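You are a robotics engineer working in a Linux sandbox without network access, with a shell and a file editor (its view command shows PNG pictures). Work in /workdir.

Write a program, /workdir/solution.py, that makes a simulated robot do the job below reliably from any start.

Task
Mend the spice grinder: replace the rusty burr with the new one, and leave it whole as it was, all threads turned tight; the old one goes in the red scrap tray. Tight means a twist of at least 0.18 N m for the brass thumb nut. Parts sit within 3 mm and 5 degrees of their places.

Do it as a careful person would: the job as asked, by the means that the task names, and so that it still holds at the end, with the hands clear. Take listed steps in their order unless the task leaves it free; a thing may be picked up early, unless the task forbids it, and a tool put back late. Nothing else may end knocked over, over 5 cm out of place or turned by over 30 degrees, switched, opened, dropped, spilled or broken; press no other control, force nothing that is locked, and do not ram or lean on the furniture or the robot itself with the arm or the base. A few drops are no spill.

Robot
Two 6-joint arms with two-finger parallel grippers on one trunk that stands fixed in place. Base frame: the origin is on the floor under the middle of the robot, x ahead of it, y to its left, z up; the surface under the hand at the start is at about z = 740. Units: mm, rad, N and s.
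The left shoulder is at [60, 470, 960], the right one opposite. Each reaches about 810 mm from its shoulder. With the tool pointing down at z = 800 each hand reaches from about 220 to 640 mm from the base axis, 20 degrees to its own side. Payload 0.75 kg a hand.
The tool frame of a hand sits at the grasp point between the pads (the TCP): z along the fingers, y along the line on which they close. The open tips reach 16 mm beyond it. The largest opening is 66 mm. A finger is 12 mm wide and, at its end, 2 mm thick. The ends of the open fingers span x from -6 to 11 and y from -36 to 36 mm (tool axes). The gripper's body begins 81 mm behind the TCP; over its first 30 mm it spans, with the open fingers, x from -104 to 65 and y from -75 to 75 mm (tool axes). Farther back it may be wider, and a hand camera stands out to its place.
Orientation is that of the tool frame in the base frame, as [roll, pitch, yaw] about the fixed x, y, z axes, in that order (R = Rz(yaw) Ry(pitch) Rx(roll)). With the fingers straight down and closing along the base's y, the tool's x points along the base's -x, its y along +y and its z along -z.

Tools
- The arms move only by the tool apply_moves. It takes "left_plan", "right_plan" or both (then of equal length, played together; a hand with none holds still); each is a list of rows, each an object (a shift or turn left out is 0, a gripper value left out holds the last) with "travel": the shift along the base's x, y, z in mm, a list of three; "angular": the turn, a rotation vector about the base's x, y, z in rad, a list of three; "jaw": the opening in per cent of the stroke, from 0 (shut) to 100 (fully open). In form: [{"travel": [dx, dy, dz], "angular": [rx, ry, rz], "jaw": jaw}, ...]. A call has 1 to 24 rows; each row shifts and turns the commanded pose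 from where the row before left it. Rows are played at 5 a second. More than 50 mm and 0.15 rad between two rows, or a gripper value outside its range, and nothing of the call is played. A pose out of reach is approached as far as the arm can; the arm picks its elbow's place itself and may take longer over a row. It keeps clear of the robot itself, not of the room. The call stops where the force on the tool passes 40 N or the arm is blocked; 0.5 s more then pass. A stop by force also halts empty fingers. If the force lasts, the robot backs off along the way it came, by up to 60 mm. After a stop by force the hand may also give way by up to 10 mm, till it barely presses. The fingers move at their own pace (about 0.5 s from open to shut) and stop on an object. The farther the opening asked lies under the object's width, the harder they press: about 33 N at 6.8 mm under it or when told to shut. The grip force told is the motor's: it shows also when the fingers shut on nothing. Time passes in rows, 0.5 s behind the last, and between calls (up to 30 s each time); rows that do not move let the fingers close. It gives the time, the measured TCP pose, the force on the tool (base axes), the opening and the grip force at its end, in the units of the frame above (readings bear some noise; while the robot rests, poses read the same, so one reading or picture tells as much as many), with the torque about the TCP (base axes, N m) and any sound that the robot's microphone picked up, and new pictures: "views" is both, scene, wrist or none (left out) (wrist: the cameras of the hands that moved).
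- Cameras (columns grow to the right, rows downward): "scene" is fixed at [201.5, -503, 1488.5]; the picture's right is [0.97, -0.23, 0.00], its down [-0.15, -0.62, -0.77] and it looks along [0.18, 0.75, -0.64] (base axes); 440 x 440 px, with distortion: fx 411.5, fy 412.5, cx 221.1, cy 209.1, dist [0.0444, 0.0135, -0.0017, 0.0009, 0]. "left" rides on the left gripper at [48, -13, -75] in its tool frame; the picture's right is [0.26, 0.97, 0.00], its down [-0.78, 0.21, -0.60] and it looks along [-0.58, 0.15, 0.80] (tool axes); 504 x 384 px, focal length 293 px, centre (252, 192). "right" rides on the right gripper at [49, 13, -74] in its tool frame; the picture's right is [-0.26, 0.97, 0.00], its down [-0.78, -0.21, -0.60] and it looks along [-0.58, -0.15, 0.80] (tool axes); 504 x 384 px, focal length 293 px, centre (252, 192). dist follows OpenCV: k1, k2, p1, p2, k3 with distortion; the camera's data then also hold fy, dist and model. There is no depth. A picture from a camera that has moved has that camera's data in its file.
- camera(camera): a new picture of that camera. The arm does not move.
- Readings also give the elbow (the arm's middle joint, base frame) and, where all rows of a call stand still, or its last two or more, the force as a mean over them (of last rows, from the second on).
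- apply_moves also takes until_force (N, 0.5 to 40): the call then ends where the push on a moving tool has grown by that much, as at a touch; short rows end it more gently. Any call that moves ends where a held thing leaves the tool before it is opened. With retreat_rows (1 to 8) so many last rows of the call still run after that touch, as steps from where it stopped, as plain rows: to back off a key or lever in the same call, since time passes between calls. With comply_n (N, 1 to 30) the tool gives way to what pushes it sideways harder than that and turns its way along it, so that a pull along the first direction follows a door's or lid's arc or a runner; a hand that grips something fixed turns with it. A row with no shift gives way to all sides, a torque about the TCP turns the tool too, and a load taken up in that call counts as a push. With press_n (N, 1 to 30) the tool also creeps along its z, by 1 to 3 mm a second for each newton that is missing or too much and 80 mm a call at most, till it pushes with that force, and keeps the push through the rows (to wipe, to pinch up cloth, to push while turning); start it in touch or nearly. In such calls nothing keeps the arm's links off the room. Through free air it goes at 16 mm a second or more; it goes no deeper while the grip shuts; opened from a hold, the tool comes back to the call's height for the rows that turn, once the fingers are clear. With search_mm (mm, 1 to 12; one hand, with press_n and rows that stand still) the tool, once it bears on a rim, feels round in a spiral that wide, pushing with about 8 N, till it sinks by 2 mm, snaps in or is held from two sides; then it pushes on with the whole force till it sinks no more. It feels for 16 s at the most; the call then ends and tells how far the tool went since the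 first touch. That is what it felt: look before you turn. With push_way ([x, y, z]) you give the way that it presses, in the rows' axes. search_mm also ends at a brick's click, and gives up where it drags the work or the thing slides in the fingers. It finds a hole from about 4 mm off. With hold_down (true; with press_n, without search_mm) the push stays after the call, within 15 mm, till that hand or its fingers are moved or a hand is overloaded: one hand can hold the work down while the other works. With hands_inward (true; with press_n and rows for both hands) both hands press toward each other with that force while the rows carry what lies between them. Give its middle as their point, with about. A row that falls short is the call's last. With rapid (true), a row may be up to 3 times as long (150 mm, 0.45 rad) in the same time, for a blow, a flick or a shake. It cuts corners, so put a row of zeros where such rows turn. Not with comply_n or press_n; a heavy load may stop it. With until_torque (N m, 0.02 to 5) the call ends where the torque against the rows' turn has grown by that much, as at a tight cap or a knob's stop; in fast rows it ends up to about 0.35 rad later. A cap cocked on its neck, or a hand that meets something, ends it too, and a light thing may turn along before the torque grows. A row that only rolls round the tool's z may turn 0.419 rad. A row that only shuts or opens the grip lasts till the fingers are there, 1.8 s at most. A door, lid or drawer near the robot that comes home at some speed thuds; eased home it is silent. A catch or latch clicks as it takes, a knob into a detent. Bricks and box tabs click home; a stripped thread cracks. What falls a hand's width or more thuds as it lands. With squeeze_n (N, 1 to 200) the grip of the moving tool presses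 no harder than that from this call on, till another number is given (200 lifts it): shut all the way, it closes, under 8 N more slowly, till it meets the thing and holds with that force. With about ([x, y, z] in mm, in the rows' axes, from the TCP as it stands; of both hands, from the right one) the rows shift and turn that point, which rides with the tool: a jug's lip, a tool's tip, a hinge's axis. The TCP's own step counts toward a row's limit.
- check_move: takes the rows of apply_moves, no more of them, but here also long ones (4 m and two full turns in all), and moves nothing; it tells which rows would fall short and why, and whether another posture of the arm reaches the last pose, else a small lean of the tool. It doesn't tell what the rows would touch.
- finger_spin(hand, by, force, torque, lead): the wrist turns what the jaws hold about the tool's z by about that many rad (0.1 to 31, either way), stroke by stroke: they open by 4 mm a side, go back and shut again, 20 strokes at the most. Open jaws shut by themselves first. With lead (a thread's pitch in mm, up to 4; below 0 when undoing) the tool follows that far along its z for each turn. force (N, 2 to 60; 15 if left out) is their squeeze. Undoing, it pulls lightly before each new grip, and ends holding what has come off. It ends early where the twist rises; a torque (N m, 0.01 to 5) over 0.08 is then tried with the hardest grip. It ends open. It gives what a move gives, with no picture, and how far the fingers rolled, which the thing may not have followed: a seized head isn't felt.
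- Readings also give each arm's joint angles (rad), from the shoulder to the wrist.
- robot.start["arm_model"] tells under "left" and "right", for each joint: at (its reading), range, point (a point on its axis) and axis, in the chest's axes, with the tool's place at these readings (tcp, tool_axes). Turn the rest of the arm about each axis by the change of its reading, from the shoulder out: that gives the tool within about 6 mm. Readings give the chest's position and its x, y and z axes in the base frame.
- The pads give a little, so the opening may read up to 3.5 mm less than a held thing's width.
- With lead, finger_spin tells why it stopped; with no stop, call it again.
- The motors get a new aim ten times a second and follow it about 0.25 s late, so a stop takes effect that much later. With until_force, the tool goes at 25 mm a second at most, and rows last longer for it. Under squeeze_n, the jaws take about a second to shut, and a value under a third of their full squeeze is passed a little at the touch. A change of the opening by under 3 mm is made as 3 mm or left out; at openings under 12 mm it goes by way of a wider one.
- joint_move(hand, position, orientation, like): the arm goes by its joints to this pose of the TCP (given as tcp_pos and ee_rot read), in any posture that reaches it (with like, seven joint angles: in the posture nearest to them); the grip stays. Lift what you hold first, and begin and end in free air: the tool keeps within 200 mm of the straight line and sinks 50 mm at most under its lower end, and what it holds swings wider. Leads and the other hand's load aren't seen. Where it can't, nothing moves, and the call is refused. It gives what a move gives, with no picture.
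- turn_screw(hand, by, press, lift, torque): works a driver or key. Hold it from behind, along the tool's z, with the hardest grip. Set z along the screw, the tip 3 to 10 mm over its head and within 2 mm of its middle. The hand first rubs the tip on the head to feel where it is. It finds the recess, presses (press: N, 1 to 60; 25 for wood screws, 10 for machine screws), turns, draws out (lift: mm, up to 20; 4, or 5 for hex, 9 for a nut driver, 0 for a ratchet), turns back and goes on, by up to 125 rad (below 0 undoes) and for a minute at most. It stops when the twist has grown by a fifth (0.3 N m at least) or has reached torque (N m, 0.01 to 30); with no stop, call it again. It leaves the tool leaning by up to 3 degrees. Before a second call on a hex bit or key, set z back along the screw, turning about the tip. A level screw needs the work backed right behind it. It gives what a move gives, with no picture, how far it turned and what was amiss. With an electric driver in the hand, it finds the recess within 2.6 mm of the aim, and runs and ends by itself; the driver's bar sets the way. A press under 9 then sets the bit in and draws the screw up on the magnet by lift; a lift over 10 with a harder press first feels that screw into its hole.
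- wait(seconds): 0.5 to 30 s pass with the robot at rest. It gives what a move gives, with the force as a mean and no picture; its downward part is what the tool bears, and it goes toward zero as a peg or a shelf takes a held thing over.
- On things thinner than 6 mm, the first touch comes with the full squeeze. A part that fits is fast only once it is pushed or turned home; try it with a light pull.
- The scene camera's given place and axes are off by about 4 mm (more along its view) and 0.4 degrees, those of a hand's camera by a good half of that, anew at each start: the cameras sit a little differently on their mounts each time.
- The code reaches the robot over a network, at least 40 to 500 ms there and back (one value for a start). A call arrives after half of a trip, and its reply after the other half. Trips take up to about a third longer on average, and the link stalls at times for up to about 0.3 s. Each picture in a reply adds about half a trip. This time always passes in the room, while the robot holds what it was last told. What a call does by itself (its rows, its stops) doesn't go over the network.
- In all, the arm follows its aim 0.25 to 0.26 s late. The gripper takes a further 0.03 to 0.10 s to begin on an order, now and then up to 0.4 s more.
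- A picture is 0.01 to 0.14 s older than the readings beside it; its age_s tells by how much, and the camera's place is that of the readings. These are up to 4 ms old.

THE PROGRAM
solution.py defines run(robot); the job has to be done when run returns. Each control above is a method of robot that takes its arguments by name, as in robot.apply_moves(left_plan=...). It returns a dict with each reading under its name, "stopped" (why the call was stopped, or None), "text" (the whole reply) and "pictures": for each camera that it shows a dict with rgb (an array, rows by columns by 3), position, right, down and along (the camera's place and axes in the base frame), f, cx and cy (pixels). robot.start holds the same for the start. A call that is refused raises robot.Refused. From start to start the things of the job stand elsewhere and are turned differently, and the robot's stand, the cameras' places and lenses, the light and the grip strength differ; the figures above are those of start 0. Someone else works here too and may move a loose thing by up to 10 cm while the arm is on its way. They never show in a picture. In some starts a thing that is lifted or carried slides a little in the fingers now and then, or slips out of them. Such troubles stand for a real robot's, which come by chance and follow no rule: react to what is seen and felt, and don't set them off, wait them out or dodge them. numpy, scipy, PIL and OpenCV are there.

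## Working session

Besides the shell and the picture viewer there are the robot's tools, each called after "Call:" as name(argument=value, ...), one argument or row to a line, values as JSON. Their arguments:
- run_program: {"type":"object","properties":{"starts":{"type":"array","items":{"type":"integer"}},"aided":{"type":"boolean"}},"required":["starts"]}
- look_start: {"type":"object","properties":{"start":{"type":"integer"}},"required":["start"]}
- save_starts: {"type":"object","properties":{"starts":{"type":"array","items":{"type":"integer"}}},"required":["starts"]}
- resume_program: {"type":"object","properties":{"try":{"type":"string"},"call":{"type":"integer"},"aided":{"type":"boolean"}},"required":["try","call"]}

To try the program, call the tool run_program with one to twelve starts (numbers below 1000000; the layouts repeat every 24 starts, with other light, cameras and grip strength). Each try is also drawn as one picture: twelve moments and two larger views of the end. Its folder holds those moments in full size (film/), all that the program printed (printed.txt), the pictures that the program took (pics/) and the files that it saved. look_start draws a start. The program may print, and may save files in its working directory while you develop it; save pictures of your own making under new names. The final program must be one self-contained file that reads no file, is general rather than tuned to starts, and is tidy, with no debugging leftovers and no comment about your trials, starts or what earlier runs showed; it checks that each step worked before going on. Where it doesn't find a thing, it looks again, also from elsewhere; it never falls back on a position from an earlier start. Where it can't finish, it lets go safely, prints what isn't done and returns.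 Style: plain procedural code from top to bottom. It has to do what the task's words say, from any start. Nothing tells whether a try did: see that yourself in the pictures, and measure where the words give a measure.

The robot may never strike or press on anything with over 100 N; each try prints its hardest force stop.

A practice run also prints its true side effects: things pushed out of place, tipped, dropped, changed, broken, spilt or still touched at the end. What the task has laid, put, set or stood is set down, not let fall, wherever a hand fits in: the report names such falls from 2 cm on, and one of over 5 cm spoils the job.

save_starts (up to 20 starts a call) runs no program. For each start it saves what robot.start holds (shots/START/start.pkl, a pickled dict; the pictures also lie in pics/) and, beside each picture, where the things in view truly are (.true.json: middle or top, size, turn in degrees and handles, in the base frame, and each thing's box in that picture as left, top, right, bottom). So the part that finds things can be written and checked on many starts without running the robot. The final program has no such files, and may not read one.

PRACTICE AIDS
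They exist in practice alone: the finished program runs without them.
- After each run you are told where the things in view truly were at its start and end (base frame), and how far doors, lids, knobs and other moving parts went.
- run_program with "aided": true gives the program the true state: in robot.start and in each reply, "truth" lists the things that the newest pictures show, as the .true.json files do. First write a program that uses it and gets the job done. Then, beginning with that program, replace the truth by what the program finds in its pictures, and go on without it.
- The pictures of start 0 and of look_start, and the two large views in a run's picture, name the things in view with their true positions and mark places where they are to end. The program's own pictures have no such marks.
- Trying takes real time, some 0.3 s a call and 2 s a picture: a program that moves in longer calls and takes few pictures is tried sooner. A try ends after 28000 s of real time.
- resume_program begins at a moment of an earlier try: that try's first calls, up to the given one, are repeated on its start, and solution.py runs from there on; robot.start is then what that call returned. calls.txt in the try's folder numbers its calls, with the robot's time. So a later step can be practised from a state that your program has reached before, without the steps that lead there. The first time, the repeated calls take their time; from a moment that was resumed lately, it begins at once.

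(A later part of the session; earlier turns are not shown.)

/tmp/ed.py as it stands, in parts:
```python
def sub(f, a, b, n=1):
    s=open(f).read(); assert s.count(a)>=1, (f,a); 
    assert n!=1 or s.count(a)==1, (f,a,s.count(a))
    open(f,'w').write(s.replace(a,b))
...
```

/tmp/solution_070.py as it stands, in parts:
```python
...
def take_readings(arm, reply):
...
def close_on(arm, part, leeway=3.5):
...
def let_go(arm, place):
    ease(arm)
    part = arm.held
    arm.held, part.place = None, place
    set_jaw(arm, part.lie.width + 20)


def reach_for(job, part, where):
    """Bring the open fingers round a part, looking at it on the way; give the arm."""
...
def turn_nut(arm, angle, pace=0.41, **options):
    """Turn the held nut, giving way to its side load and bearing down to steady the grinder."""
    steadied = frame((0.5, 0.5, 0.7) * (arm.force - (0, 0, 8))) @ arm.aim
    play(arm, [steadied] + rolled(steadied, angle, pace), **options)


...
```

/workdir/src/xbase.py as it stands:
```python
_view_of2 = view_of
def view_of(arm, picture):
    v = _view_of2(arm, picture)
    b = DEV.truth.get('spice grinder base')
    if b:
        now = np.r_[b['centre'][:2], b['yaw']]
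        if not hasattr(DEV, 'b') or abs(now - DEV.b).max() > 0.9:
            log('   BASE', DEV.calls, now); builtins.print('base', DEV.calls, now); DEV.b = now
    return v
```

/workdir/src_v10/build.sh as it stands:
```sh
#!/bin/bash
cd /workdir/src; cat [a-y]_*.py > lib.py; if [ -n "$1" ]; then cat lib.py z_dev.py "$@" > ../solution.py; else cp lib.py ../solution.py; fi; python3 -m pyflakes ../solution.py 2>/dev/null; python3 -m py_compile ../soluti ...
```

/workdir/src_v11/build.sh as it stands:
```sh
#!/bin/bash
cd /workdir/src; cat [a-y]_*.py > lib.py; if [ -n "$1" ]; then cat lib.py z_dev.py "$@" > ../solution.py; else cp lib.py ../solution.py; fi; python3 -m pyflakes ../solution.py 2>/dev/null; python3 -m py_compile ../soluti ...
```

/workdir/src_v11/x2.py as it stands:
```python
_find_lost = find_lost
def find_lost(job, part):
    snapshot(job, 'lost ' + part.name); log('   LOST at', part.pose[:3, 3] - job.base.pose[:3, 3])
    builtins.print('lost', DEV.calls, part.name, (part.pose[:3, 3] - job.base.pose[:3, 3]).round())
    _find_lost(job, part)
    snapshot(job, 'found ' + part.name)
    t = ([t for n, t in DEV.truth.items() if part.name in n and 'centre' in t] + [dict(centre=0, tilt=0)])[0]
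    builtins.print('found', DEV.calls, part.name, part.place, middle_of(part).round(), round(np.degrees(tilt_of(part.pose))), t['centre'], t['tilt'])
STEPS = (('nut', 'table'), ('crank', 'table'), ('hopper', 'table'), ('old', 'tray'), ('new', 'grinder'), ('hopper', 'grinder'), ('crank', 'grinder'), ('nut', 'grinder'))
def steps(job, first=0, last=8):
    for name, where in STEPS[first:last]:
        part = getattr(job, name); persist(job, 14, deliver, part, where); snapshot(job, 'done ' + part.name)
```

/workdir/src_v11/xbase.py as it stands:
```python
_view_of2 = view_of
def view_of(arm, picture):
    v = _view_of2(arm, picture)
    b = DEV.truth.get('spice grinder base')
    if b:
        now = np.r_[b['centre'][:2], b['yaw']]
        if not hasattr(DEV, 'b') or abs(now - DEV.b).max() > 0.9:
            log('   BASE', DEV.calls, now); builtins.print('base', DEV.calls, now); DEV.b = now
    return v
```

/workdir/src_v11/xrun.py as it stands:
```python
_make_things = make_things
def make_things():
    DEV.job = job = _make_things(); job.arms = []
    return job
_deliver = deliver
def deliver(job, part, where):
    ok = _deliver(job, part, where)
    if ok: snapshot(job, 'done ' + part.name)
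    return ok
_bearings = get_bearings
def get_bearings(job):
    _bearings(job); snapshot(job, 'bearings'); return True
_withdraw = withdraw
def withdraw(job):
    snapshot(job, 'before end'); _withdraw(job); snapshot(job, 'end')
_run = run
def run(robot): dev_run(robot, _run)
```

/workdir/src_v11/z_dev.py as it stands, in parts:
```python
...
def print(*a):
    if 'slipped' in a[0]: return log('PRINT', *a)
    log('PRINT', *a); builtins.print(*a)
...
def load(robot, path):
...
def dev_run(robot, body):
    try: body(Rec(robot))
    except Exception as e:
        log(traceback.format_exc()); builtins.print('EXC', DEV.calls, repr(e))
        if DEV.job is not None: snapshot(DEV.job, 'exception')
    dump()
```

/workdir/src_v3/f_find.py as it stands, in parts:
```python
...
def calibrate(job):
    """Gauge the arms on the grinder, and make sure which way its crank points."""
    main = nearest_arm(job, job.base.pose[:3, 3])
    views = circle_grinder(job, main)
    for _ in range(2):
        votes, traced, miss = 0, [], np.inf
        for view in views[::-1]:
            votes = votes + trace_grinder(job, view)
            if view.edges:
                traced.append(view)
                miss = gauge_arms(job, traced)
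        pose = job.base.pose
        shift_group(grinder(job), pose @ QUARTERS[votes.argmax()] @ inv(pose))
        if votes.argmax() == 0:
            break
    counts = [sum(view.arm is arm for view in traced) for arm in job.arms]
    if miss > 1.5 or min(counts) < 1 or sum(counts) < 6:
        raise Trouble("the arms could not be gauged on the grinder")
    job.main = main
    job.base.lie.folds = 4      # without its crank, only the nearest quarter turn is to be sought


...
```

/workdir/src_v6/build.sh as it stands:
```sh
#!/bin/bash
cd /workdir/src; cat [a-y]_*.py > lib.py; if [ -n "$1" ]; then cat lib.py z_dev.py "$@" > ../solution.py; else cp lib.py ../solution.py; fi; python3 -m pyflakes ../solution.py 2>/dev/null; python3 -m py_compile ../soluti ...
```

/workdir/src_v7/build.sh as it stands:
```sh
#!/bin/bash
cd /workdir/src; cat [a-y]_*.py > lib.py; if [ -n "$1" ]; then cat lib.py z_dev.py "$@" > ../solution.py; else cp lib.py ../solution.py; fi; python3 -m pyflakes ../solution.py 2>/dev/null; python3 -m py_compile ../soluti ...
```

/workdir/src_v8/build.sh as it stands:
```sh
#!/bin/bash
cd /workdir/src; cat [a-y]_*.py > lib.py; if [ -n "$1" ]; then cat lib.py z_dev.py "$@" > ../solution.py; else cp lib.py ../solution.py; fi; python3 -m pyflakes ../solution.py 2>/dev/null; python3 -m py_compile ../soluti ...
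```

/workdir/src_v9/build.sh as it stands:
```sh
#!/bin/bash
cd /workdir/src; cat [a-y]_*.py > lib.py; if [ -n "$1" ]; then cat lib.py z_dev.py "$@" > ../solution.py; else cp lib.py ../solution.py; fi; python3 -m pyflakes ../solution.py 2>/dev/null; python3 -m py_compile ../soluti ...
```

Call:
run_program(
  starts=[165,166,167,168,170,171,172,173,174,175,176,177],
)

```text
start 165: the program ran to its end; ended at 837 s after 506 calls; force stops 0; side effects: none; picture: runs/070_start165/film.png
truly, at the start (base frame, mm): spice grinder base middle [474.0, 194.0, 838.0], turned -155.0 degrees; new burr middle [489.0, 39.0, 758.0], turned -77.0 degrees; copper hopper middle [474.0, 194.0, 876.0], turned -155.0 degrees; grinder crank middle [434.0, 176.0, 933.0], turned -155.0 degrees; brass thumb nut middle [474.0, 194.0, 934.0], turned -155.0 degrees; rusty burr middle [474.0, 194.0, 858.0], turned -155.0 degrees; scrap top [544.0, -92.0, 744.0], turned 25.0 degrees
truly, at the end (base frame, mm): spice grinder base middle [474.0, 194.0, 838.0], turned -155.0 degrees; new burr middle [474.0, 194.0, 858.0], turned -65.0 degrees; copper hopper middle [474.0, 194.0, 876.0], turned -156.0 degrees; grinder crank middle [435.0, 176.0, 933.0], turned -156.0 degrees; brass thumb nut middle [474.0, 194.0, 934.0], turned -148.0 degrees; rusty burr middle [547.0, -91.0, 762.0], turned 173.0 degrees; scrap top [544.0, -92.0, 744.0], turned 25.0 degrees
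the fingers did not get round the rusty burr; trying again

start 166: the program ran to its end; ended at 957 s after 596 calls; force stops 0; side effects: none; picture: runs/070_start166/film.png
truly, at the start (base frame, mm): spice grinder base middle [431.0, 102.0, 838.0], turned -139.0 degrees; new burr middle [471.0, -51.0, 758.0], turned -178.0 degrees; copper hopper middle [431.0, 102.0, 876.0], turned -139.0 degrees; grinder crank middle [398.0, 73.0, 933.0], turned -139.0 degrees; brass thumb nut middle [431.0, 102.0, 934.0], turned -139.0 degrees; rusty burr middle [431.0, 102.0, 858.0], turned -139.0 degrees; scrap top [570.0, -170.0, 744.0], turned -90.0 degrees
truly, at the end (base frame, mm): spice grinder base middle [431.0, 102.0, 838.0], turned -139.0 degrees; new burr middle [431.0, 102.0, 858.0], turned -139.0 degrees; copper hopper middle [431.0, 102.0, 876.0], turned -139.0 degrees; grinder crank middle [398.0, 74.0, 933.0], turned -140.0 degrees; brass thumb nut middle [431.0, 102.0, 934.0], turned -128.0 degrees; rusty burr middle [571.0, -171.0, 762.0], turned 121.0 degrees
the rusty burr slipped out of the fingers; trying again
the new burr slipped out of the fingers; trying again

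start 167: the program ran to its end; ended at 778 s after 509 calls; force stops 0; side effects: none; picture: runs/070_start167/film.png
truly, at the start (base frame, mm): spice grinder base middle [486.0, 253.0, 838.0], turned -90.0 degrees; new burr middle [377.0, 128.0, 758.0], turned -81.0 degrees; copper hopper middle [486.0, 253.0, 876.0], turned -90.0 degrees; grinder crank middle [486.0, 209.0, 933.0], turned -90.0 degrees; brass thumb nut middle [486.0, 253.0, 934.0], turned -90.0 degrees; rusty burr middle [486.0, 253.0, 858.0], turned -90.0 degrees; scrap top [336.0, -3.0, 744.0], turned -130.0 degrees
truly, at the end (base frame, mm): spice grinder base middle [486.0, 253.0, 838.0], turned -90.0 degrees; new burr middle [486.0, 253.0, 858.0], turned 179.0 degrees; copper hopper middle [486.0, 253.0, 876.0], turned -90.0 degrees; grinder crank middle [486.0, 209.0, 933.0], turned -90.0 degrees; brass thumb nut middle [486.0, 253.0, 934.0], turned -80.0 degrees; rusty burr middle [335.0, -4.0, 762.0], turned -130.0 degrees; scrap top [336.0, -3.0, 744.0], turned -130.0 degrees
the fingers did not get round the new burr; trying again

start 168: the program ran to its end; ended at 819 s after 508 calls; force stops 0; side effects: none; picture: runs/070_start168/film.png
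truly, at the start (base frame, mm): spice grinder base middle [362.0, 90.0, 838.0], turned -132.0 degrees; new burr middle [557.0, 253.0, 758.0], turned 128.0 degrees; copper hopper middle [362.0, 90.0, 876.0], turned -132.0 degrees; grinder crank middle [333.0, 58.0, 933.0], turned -132.0 degrees; brass thumb nut middle [362.0, 90.0, 934.0], turned -132.0 degrees; rusty burr middle [362.0, 90.0, 858.0], turned -132.0 degrees; scrap top [544.0, 2.0, 744.0], turned 86.0 degrees; red scrap tray middle [544.0, 2.0, 755.0], turned 86.0 degrees
truly, at the end (base frame, mm): spice grinder base middle [362.0, 90.0, 838.0], turned -132.0 degrees; new burr middle [362.0, 90.0, 858.0], turned 138.0 degrees; copper hopper middle [362.0, 91.0, 876.0], turned -133.0 degrees; grinder crank middle [332.0, 58.0, 933.0], turned -134.0 degrees; brass thumb nut middle [362.0, 90.0, 934.0], turned -157.0 degrees; rusty burr middle [544.0, 0.0, 762.0], turned -94.0 degrees; scrap top [544.0, 2.0, 744.0], turned 86.0 degrees
the fingers did not get round the new burr; trying again

start 170: the program ran to its end; ended at 936 s after 562 calls; force stops 0; side effects: none; picture: runs/070_start170/film.png
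truly, at the start (base frame, mm): spice grinder base middle [481.0, 159.0, 838.0], turned -58.0 degrees; new burr middle [299.0, 89.0, 758.0], turned 134.0 degrees; copper hopper middle [481.0, 159.0, 876.0], turned -58.0 degrees; grinder crank middle [504.0, 122.0, 933.0], turned -58.0 degrees; brass thumb nut middle [481.0, 159.0, 934.0], turned -58.0 degrees; rusty burr middle [481.0, 159.0, 858.0], turned -58.0 degrees; scrap top [470.0, -170.0, 744.0], turned -90.0 degrees; red scrap tray middle [470.0, -170.0, 755.0], turned -90.0 degrees
truly, at the end (base frame, mm): spice grinder base middle [481.0, 159.0, 838.0], turned -58.0 degrees; new burr middle [481.0, 158.0, 858.0], turned 122.0 degrees; copper hopper middle [480.0, 159.0, 876.0], turned -58.0 degrees; grinder crank middle [503.0, 122.0, 933.0], turned -59.0 degrees; brass thumb nut middle [481.0, 159.0, 934.0], turned -4.0 degrees; rusty burr middle [469.0, -172.0, 762.0], turned 120.0 degrees; scrap top [470.0, -170.0, 744.0], turned -90.0 degrees
the fingers did not get round the crank; trying again

start 171: the program ran to its end; ended at 991 s after 532 calls; force stops 0; side effects: none; picture: runs/070_start171/film.png
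truly, at the start (base frame, mm): spice grinder base middle [445.0, 246.0, 838.0], turned -122.0 degrees; new burr middle [630.0, 54.0, 758.0], turned -82.0 degrees; copper hopper middle [445.0, 246.0, 876.0], turned -122.0 degrees; grinder crank middle [422.0, 209.0, 933.0], turned -122.0 degrees; brass thumb nut middle [445.0, 246.0, 934.0], turned -122.0 degrees; rusty burr middle [445.0, 246.0, 858.0], turned -122.0 degrees; scrap top [570.0, -70.0, 744.0], turned -90.0 degrees; red scrap tray middle [570.0, -70.0, 755.0], turned -90.0 degrees
truly, at the end (base frame, mm): spice grinder base middle [445.0, 246.0, 838.0], turned -122.0 degrees; new burr middle [445.0, 245.0, 858.0], turned 149.0 degrees; copper hopper middle [445.0, 246.0, 876.0], turned -122.0 degrees; grinder crank middle [422.0, 209.0, 933.0], turned -123.0 degrees; brass thumb nut middle [445.0, 246.0, 934.0], turned -115.0 degrees; rusty burr middle [572.0, -66.0, 762.0], turned 122.0 degrees; scrap top [570.0, -70.0, 744.0], turned -90.0 degrees
the fingers did not get round the new burr; trying again

start 172: the program ran to its end; ended at 935 s after 549 calls; force stops 0; side effects: none; picture: runs/070_start172/film.png
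truly, at the start (base frame, mm): spice grinder base middle [427.0, 94.0, 838.0], turned -102.0 degrees; new burr middle [275.0, -334.0, 758.0], turned -3.0 degrees; copper hopper middle [427.0, 94.0, 876.0], turned -102.0 degrees; grinder crank middle [418.0, 52.0, 933.0], turned -102.0 degrees; brass thumb nut middle [427.0, 94.0, 934.0], turned -102.0 degrees; rusty burr middle [427.0, 94.0, 858.0], turned -102.0 degrees; scrap top [424.0, -100.0, 744.0], turned 23.0 degrees; red scrap tray middle [424.0, -100.0, 755.0], turned 23.0 degrees
truly, at the end (base frame, mm): spice grinder base middle [427.0, 95.0, 838.0], turned -102.0 degrees; new burr middle [428.0, 94.0, 858.0], turned 76.0 degrees; copper hopper middle [427.0, 95.0, 876.0], turned -102.0 degrees; grinder crank middle [418.0, 52.0, 933.0], turned -103.0 degrees; brass thumb nut middle [427.0, 95.0, 934.0], turned -96.0 degrees; rusty burr middle [424.0, -103.0, 762.0], turned -155.0 degrees; scrap top [424.0, -100.0, 744.0], turned 23.0 degrees

start 173: the program ran to its end; ended at 890 s after 544 calls; force stops 0; side effects: none; picture: runs/070_start173/film.png
truly, at the start (base frame, mm): spice grinder base middle [490.0, 255.0, 838.0], turned -93.0 degrees; new burr middle [509.0, 63.0, 758.0], turned 52.0 degrees; copper hopper middle [490.0, 255.0, 876.0], turned -93.0 degrees; grinder crank middle [488.0, 211.0, 933.0], turned -93.0 degrees; brass thumb nut middle [490.0, 255.0, 934.0], turned -93.0 degrees; rusty burr middle [490.0, 255.0, 858.0], turned -93.0 degrees
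truly, at the end (base frame, mm): spice grinder base middle [490.0, 255.0, 838.0], turned -93.0 degrees; new burr middle [490.0, 255.0, 858.0], turned 86.0 degrees; copper hopper middle [490.0, 255.0, 876.0], turned -93.0 degrees; grinder crank middle [487.0, 211.0, 933.0], turned -94.0 degrees; brass thumb nut middle [490.0, 255.0, 934.0], turned -69.0 degrees; rusty burr middle [519.0, -120.0, 762.0], turned 89.0 degrees
the fingers did not get round the thumb nut; trying again

start 174: the program ran to its end; ended at 860 s after 538 calls; force stops 0; side effects: none; picture: runs/070_start174/film.png
truly, at the start (base frame, mm): spice grinder base middle [535.0, 216.0, 838.0], turned -47.0 degrees; new burr middle [448.0, -89.0, 758.0], turned 92.0 degrees; copper hopper middle [535.0, 216.0, 876.0], turned -47.0 degrees; grinder crank middle [565.0, 184.0, 933.0], turned -47.0 degrees; brass thumb nut middle [535.0, 216.0, 934.0], turned -47.0 degrees; rusty burr middle [535.0, 216.0, 858.0], turned -47.0 degrees; scrap top [670.0, -170.0, 744.0], turned -90.0 degrees
truly, at the end (base frame, mm): spice grinder base middle [535.0, 216.0, 838.0], turned -47.0 degrees; new burr middle [535.0, 216.0, 858.0], turned 132.0 degrees; copper hopper middle [535.0, 216.0, 876.0], turned -47.0 degrees; grinder crank middle [565.0, 184.0, 933.0], turned -48.0 degrees; brass thumb nut middle [535.0, 216.0, 934.0], turned 17.0 degrees; rusty burr middle [670.0, -167.0, 762.0], turned -86.0 degrees; scrap top [670.0, -170.0, 744.0], turned -90.0 degrees

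start 175: the program ran to its end; ended at 777 s after 490 calls; force stops 0; side effects: none; picture: runs/070_start175/film.png
truly, at the start (base frame, mm): spice grinder base middle [417.0, 158.0, 838.0], turned -62.0 degrees; new burr middle [307.0, 6.0, 758.0], turned 9.0 degrees; copper hopper middle [417.0, 158.0, 876.0], turned -62.0 degrees; grinder crank middle [438.0, 119.0, 933.0], turned -62.0 degrees; brass thumb nut middle [417.0, 158.0, 934.0], turned -62.0 degrees; rusty burr middle [417.0, 158.0, 858.0], turned -62.0 degrees; scrap top [384.0, -110.0, 744.0], turned -153.0 degrees; red scrap tray middle [384.0, -110.0, 755.0], turned -153.0 degrees
truly, at the end (base frame, mm): spice grinder base middle [417.0, 158.0, 838.0], turned -62.0 degrees; new burr middle [417.0, 158.0, 858.0], turned 26.0 degrees; copper hopper middle [417.0, 159.0, 876.0], turned -62.0 degrees; grinder crank middle [438.0, 120.0, 933.0], turned -62.0 degrees; brass thumb nut middle [417.0, 158.0, 934.0], turned -37.0 degrees; rusty burr middle [383.0, -112.0, 762.0], turned -63.0 degrees; scrap top [384.0, -110.0, 744.0], turned -153.0 degrees

start 176: the program ran to its end; ended at 846 s after 526 calls; force stops 0; side effects: none; picture: runs/070_start176/film.png
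truly, at the start (base frame, mm): spice grinder base middle [426.0, 174.0, 838.0], turned -73.0 degrees; new burr middle [586.0, 182.0, 758.0], turned -133.0 degrees; copper hopper middle [426.0, 174.0, 876.0], turned -73.0 degrees; grinder crank middle [439.0, 133.0, 933.0], turned -73.0 degrees; brass thumb nut middle [426.0, 174.0, 934.0], turned -73.0 degrees; rusty burr middle [426.0, 174.0, 858.0], turned -73.0 degrees; scrap top [420.0, -12.0, 744.0], turned 175.0 degrees
truly, at the end (base frame, mm): spice grinder base middle [426.0, 174.0, 838.0], turned -73.0 degrees; new burr middle [426.0, 174.0, 858.0], turned -73.0 degrees; copper hopper middle [425.0, 174.0, 876.0], turned -72.0 degrees; grinder crank middle [438.0, 133.0, 933.0], turned -74.0 degrees; brass thumb nut middle [426.0, 174.0, 934.0], turned -65.0 degrees; rusty burr middle [421.0, -12.0, 762.0], turned -96.0 degrees; scrap top [420.0, -12.0, 744.0], turned 175.0 degrees
the crank slipped out of the fingers; trying again

start 177: the program ran to its end; ended at 806 s after 489 calls; force stops 0; side effects: none; picture: runs/070_start177/film.png
truly, at the start (base frame, mm): spice grinder base middle [531.0, 301.0, 838.0], turned -85.0 degrees; new burr middle [474.0, 177.0, 758.0], turned 21.0 degrees; copper hopper middle [531.0, 301.0, 876.0], turned -85.0 degrees; grinder crank middle [535.0, 257.0, 933.0], turned -85.0 degrees; brass thumb nut middle [531.0, 301.0, 934.0], turned -85.0 degrees; rusty burr middle [531.0, 301.0, 858.0], turned -85.0 degrees; scrap top [439.0, -28.0, 744.0], turned -156.0 degrees
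truly, at the end (base frame, mm): spice grinder base middle [531.0, 301.0, 838.0], turned -85.0 degrees; new burr middle [531.0, 301.0, 858.0], turned -86.0 degrees; copper hopper middle [531.0, 301.0, 876.0], turned -84.0 degrees; grinder crank middle [535.0, 257.0, 933.0], turned -86.0 degrees; brass thumb nut middle [531.0, 301.0, 934.0], turned -129.0 degrees; rusty burr middle [438.0, -28.0, 762.0], turned -125.0 degrees; scrap top [439.0, -28.0, 744.0], turned -156.0 degrees
the hopper slipped out of the fingers; trying again
the new burr slipped out of the fingers; trying again
```

View /workdir/runs/070_start173/film.png

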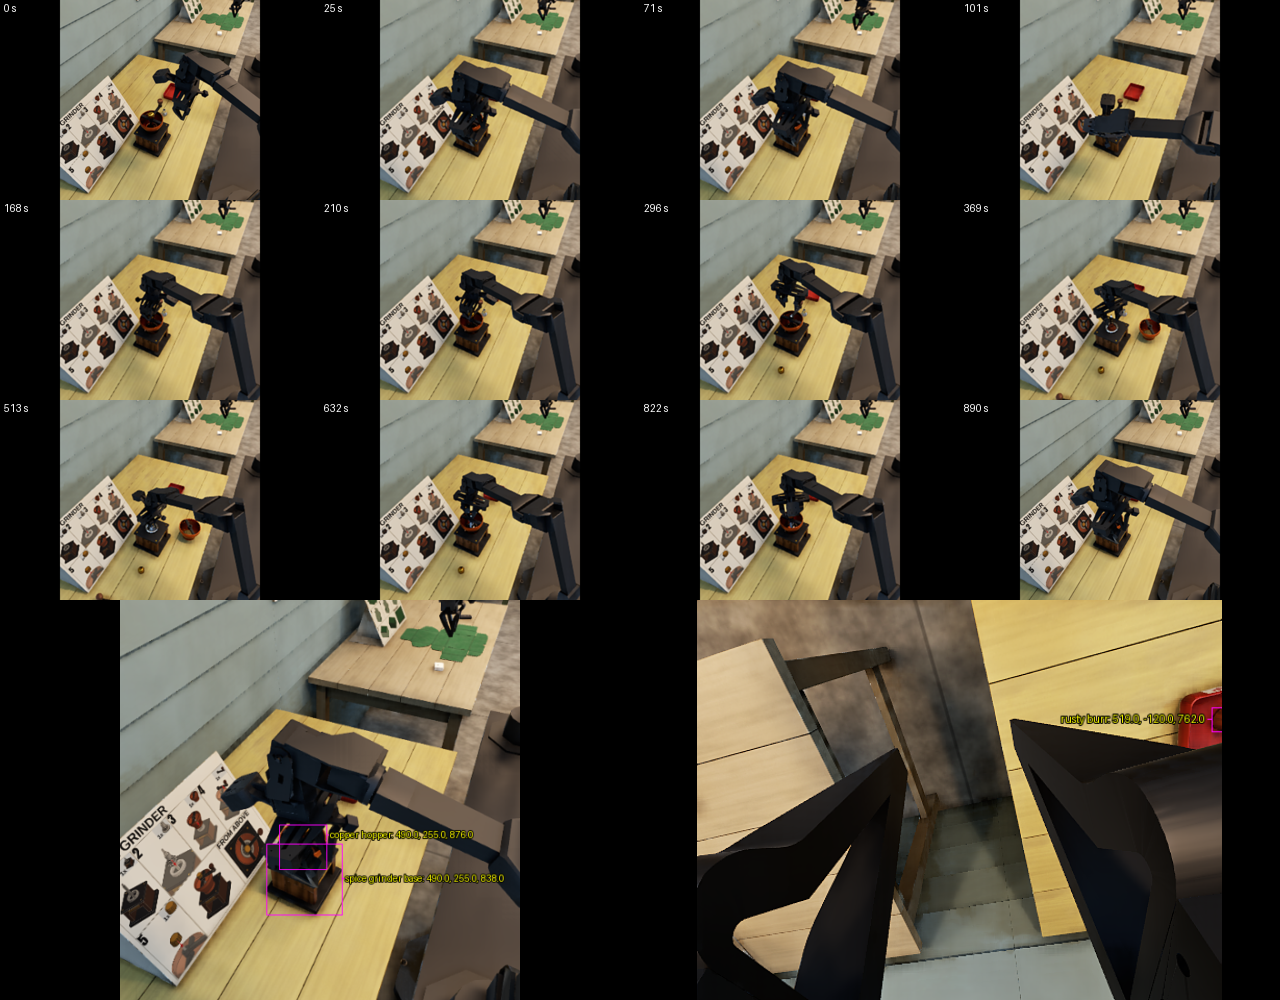

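```bash
cd /workdir; ls runs/069_start143/*.pkl; cd src; cat > xbreak.py <<'E'
def run(robot):
    def body(robot):
        job = load(robot, '/workdir/runs/069_start143/state_473.pkl')
        for arm in job.arms: take_readings(arm, robot.start)
        arm = reach_for(job, job.nut, 'table')
        close_on(arm, job.nut)
        out = []
        for _ in range(22):
            turn_nut(arm, -0.012); out.append((round(float(arm.angles[5]), 3), round(float(arm.moment[2]), 2)))
        for _ in range(4):
            turn_nut(arm, -0.2); out.append((round(float(arm.angles[5]), 3), round(float(arm.moment[2]), 2)))
        builtins.print(out)
        let_go(arm, 'grinder')
    dev_run(robot, body)
E
./build.sh xbase.py x2.py xrun.py xbreak.py
```

```text
runs/069_start143/state_148.pkl
runs/069_start143/state_171.pkl
runs/069_start143/state_194.pkl
runs/069_start143/state_222.pkl
runs/069_start143/state_265.pkl
runs/069_start143/state_303.pkl
runs/069_start143/state_336.pkl
runs/069_start143/state_471.pkl
runs/069_start143/state_473.pkl
runs/069_start143/state_68.pkl
runs/069_start143/views.pkl
```

Call:
resume_program(
  try="069_start143",
  call=473,
  aided=true,
)

```text
start 143: the program ran to its end; ended at 935 s after 42 calls; force stops 0; side effects: none; picture: runs/071_start143/film.png
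truly, at the start (base frame, mm): spice grinder base middle [486.0, 253.0, 838.0], turned -90.0 degrees; new burr middle [377.0, 128.0, 758.0], turned -81.0 degrees; copper hopper middle [486.0, 253.0, 876.0], turned -90.0 degrees; grinder crank middle [486.0, 209.0, 933.0], turned -90.0 degrees; brass thumb nut middle [486.0, 253.0, 934.0], turned -90.0 degrees; rusty burr middle [486.0, 253.0, 858.0], turned -90.0 degrees
truly, at the end (base frame, mm): spice grinder base middle [485.0, 252.0, 838.0], turned -90.0 degrees; new burr middle [485.0, 252.0, 858.0], turned -90.0 degrees; copper hopper middle [484.0, 252.0, 876.0], turned -90.0 degrees; grinder crank middle [485.0, 209.0, 933.0], turned -91.0 degrees; brass thumb nut middle [485.0, 252.0, 935.0], turned -16.0 degrees; rusty burr middle [335.0, -5.0, 762.0], turned -130.0 degrees; scrap top [336.0, -3.0, 744.0], turned -130.0 degrees; leaflet middle [714.0, 257.0, 873.0], turned -81.0 degrees; red scrap tray middle [336.0, -3.0, 755.0], turned -130.0 degrees
base 478 [485. 252. -90.]
[(-0.037, 0.02), (-0.019, -0.01), (-0.007, -0.05), (0.003, -0.05), (0.016, 0.0), (0.028, -0.06), (0.04, -0.03), (0.054, -0.05), (0.058, -0.02), (0.068, -0.05), (0.084, -0.09), (0.094, -0.07), (0.105, -0.07), (0.119, -0.08), (0.133, -0.09), (0.145, -0.13), (0.155, -0.13), (0.164, -0.1), (0.183, -0.23), (0.192, -0.18), (0.201, -0.21), (0.211, -0.23), (0.417, -0.19), (0.614, -0.06), (0.817, -0.07), (1.018, -0.06)]
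```

```bash
cd /workdir/src; ./build.sh; cd ..; cmp solution.py /tmp/solution_070.py && echo "solution.py is the version run in 070"
```

```text
solution.py is the version run in 070
```

```bash
cd /workdir/src; python3 - <<'E'
exec(open('/tmp/ed.py').read())
sub('xbreak.py', 'range(22)', 'range(44)')
sub('xbreak.py', '-0.012', '-0.015')
sub('xbreak.py', 'range(4)', 'range(2)')
E
./build.sh xbase.py x2.py xrun.py xbreak.py
```

```text
(no output)
```

Call:
resume_program(
  try="069_start143",
  call=473,
  aided=true,
)

```text
start 143: the program ran to its end; ended at 955 s after 59 calls; force stops 0; side effects: none; picture: runs/072_start143/film.png
truly, at the start (base frame, mm): spice grinder base middle [486.0, 253.0, 838.0], turned -90.0 degrees; new burr middle [377.0, 128.0, 758.0], turned -81.0 degrees; copper hopper middle [486.0, 253.0, 876.0], turned -90.0 degrees; grinder crank middle [486.0, 209.0, 933.0], turned -90.0 degrees; brass thumb nut middle [486.0, 253.0, 934.0], turned -90.0 degrees; rusty burr middle [486.0, 253.0, 858.0], turned -90.0 degrees
truly, at the end (base frame, mm): spice grinder base middle [485.0, 252.0, 838.0], turned -90.0 degrees; new burr middle [485.0, 252.0, 858.0], turned -90.0 degrees; copper hopper middle [484.0, 252.0, 876.0], turned -90.0 degrees; grinder crank middle [485.0, 209.0, 933.0], turned -90.0 degrees; brass thumb nut middle [485.0, 252.0, 935.0], turned -17.0 degrees; rusty burr middle [335.0, -5.0, 762.0], turned -130.0 degrees; scrap top [336.0, -3.0, 744.0], turned -130.0 degrees; leaflet middle [714.0, 257.0, 873.0], turned -81.0 degrees; red scrap tray middle [336.0, -3.0, 755.0], turned -130.0 degrees
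base 478 [485. 252. -90.]
[(-0.037, 0.04), (-0.014, 0.01), (-0.005, 0.01), (0.012, -0.07), (0.031, -0.05), (0.04, 0.01), (0.056, -0.01), (0.07, -0.03), (0.084, -0.04), (0.098, -0.04), (0.113, -0.08), (0.127, -0.06), (0.141, -0.09), (0.155, -0.11), (0.171, -0.14), (0.183, -0.16), (0.201, -0.24), (0.216, -0.27), (0.232, -0.28), (0.239, -0.29), (0.253, -0.33), (0.269, -0.32), (0.281, -0.25), (0.304, -0.28), (0.314, -0.32), (0.328, -0.27), (0.344, -0.22), (0.361, -0.2), (0.377, -0.23), (0.393, -0.2), (0.41, -0.21), (0.426, -0.16), (0.443, -0.18), (0.454, -0.16), (0.473, -0.19), (0.49, -0.19), (0.499, -0.13), (0.517, -0.17), (0.536, -0.13), (0.55, -0.11), (0.562, -0.1), (0.583, -0.07), (0.593, -0.09), (0.613, -0.06), (0.808, -0.06), (1.009, -0.04)]
```

```bash
cd /workdir/src; ./build.sh; cd ..; cmp solution.py /tmp/solution_070.py && echo "solution.py is the version run in 070"
```

```text
solution.py is the version run in 070
```

```bash
cd /workdir; cmp solution.py runs/070_start177/solution.py && echo identical; grep -n -i -E "open\(|pickle|truth|DEV\b|aided|trial|earlier run|start [0-9]|import " solution.py; grep -h -c "slipped" runs/070_*/printed.txt | tr '\n' ' '; echo; grep -l "did not get round" runs/070_*/printed.txt | wc -l; grep -l -E "Not done|Giving up" runs/070_*/printed.txt | wc -l
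```

```text
identical
7:from itertools import product
8:from types import SimpleNamespace
10:import cv2
11:import numpy as np
12:from scipy.ndimage import gaussian_filter1d
13:from scipy.spatial import ConvexHull
14:from scipy.spatial.transform import Rotation
0 2 0 0 0 0 0 0 0 0 1 2 
6
0
```

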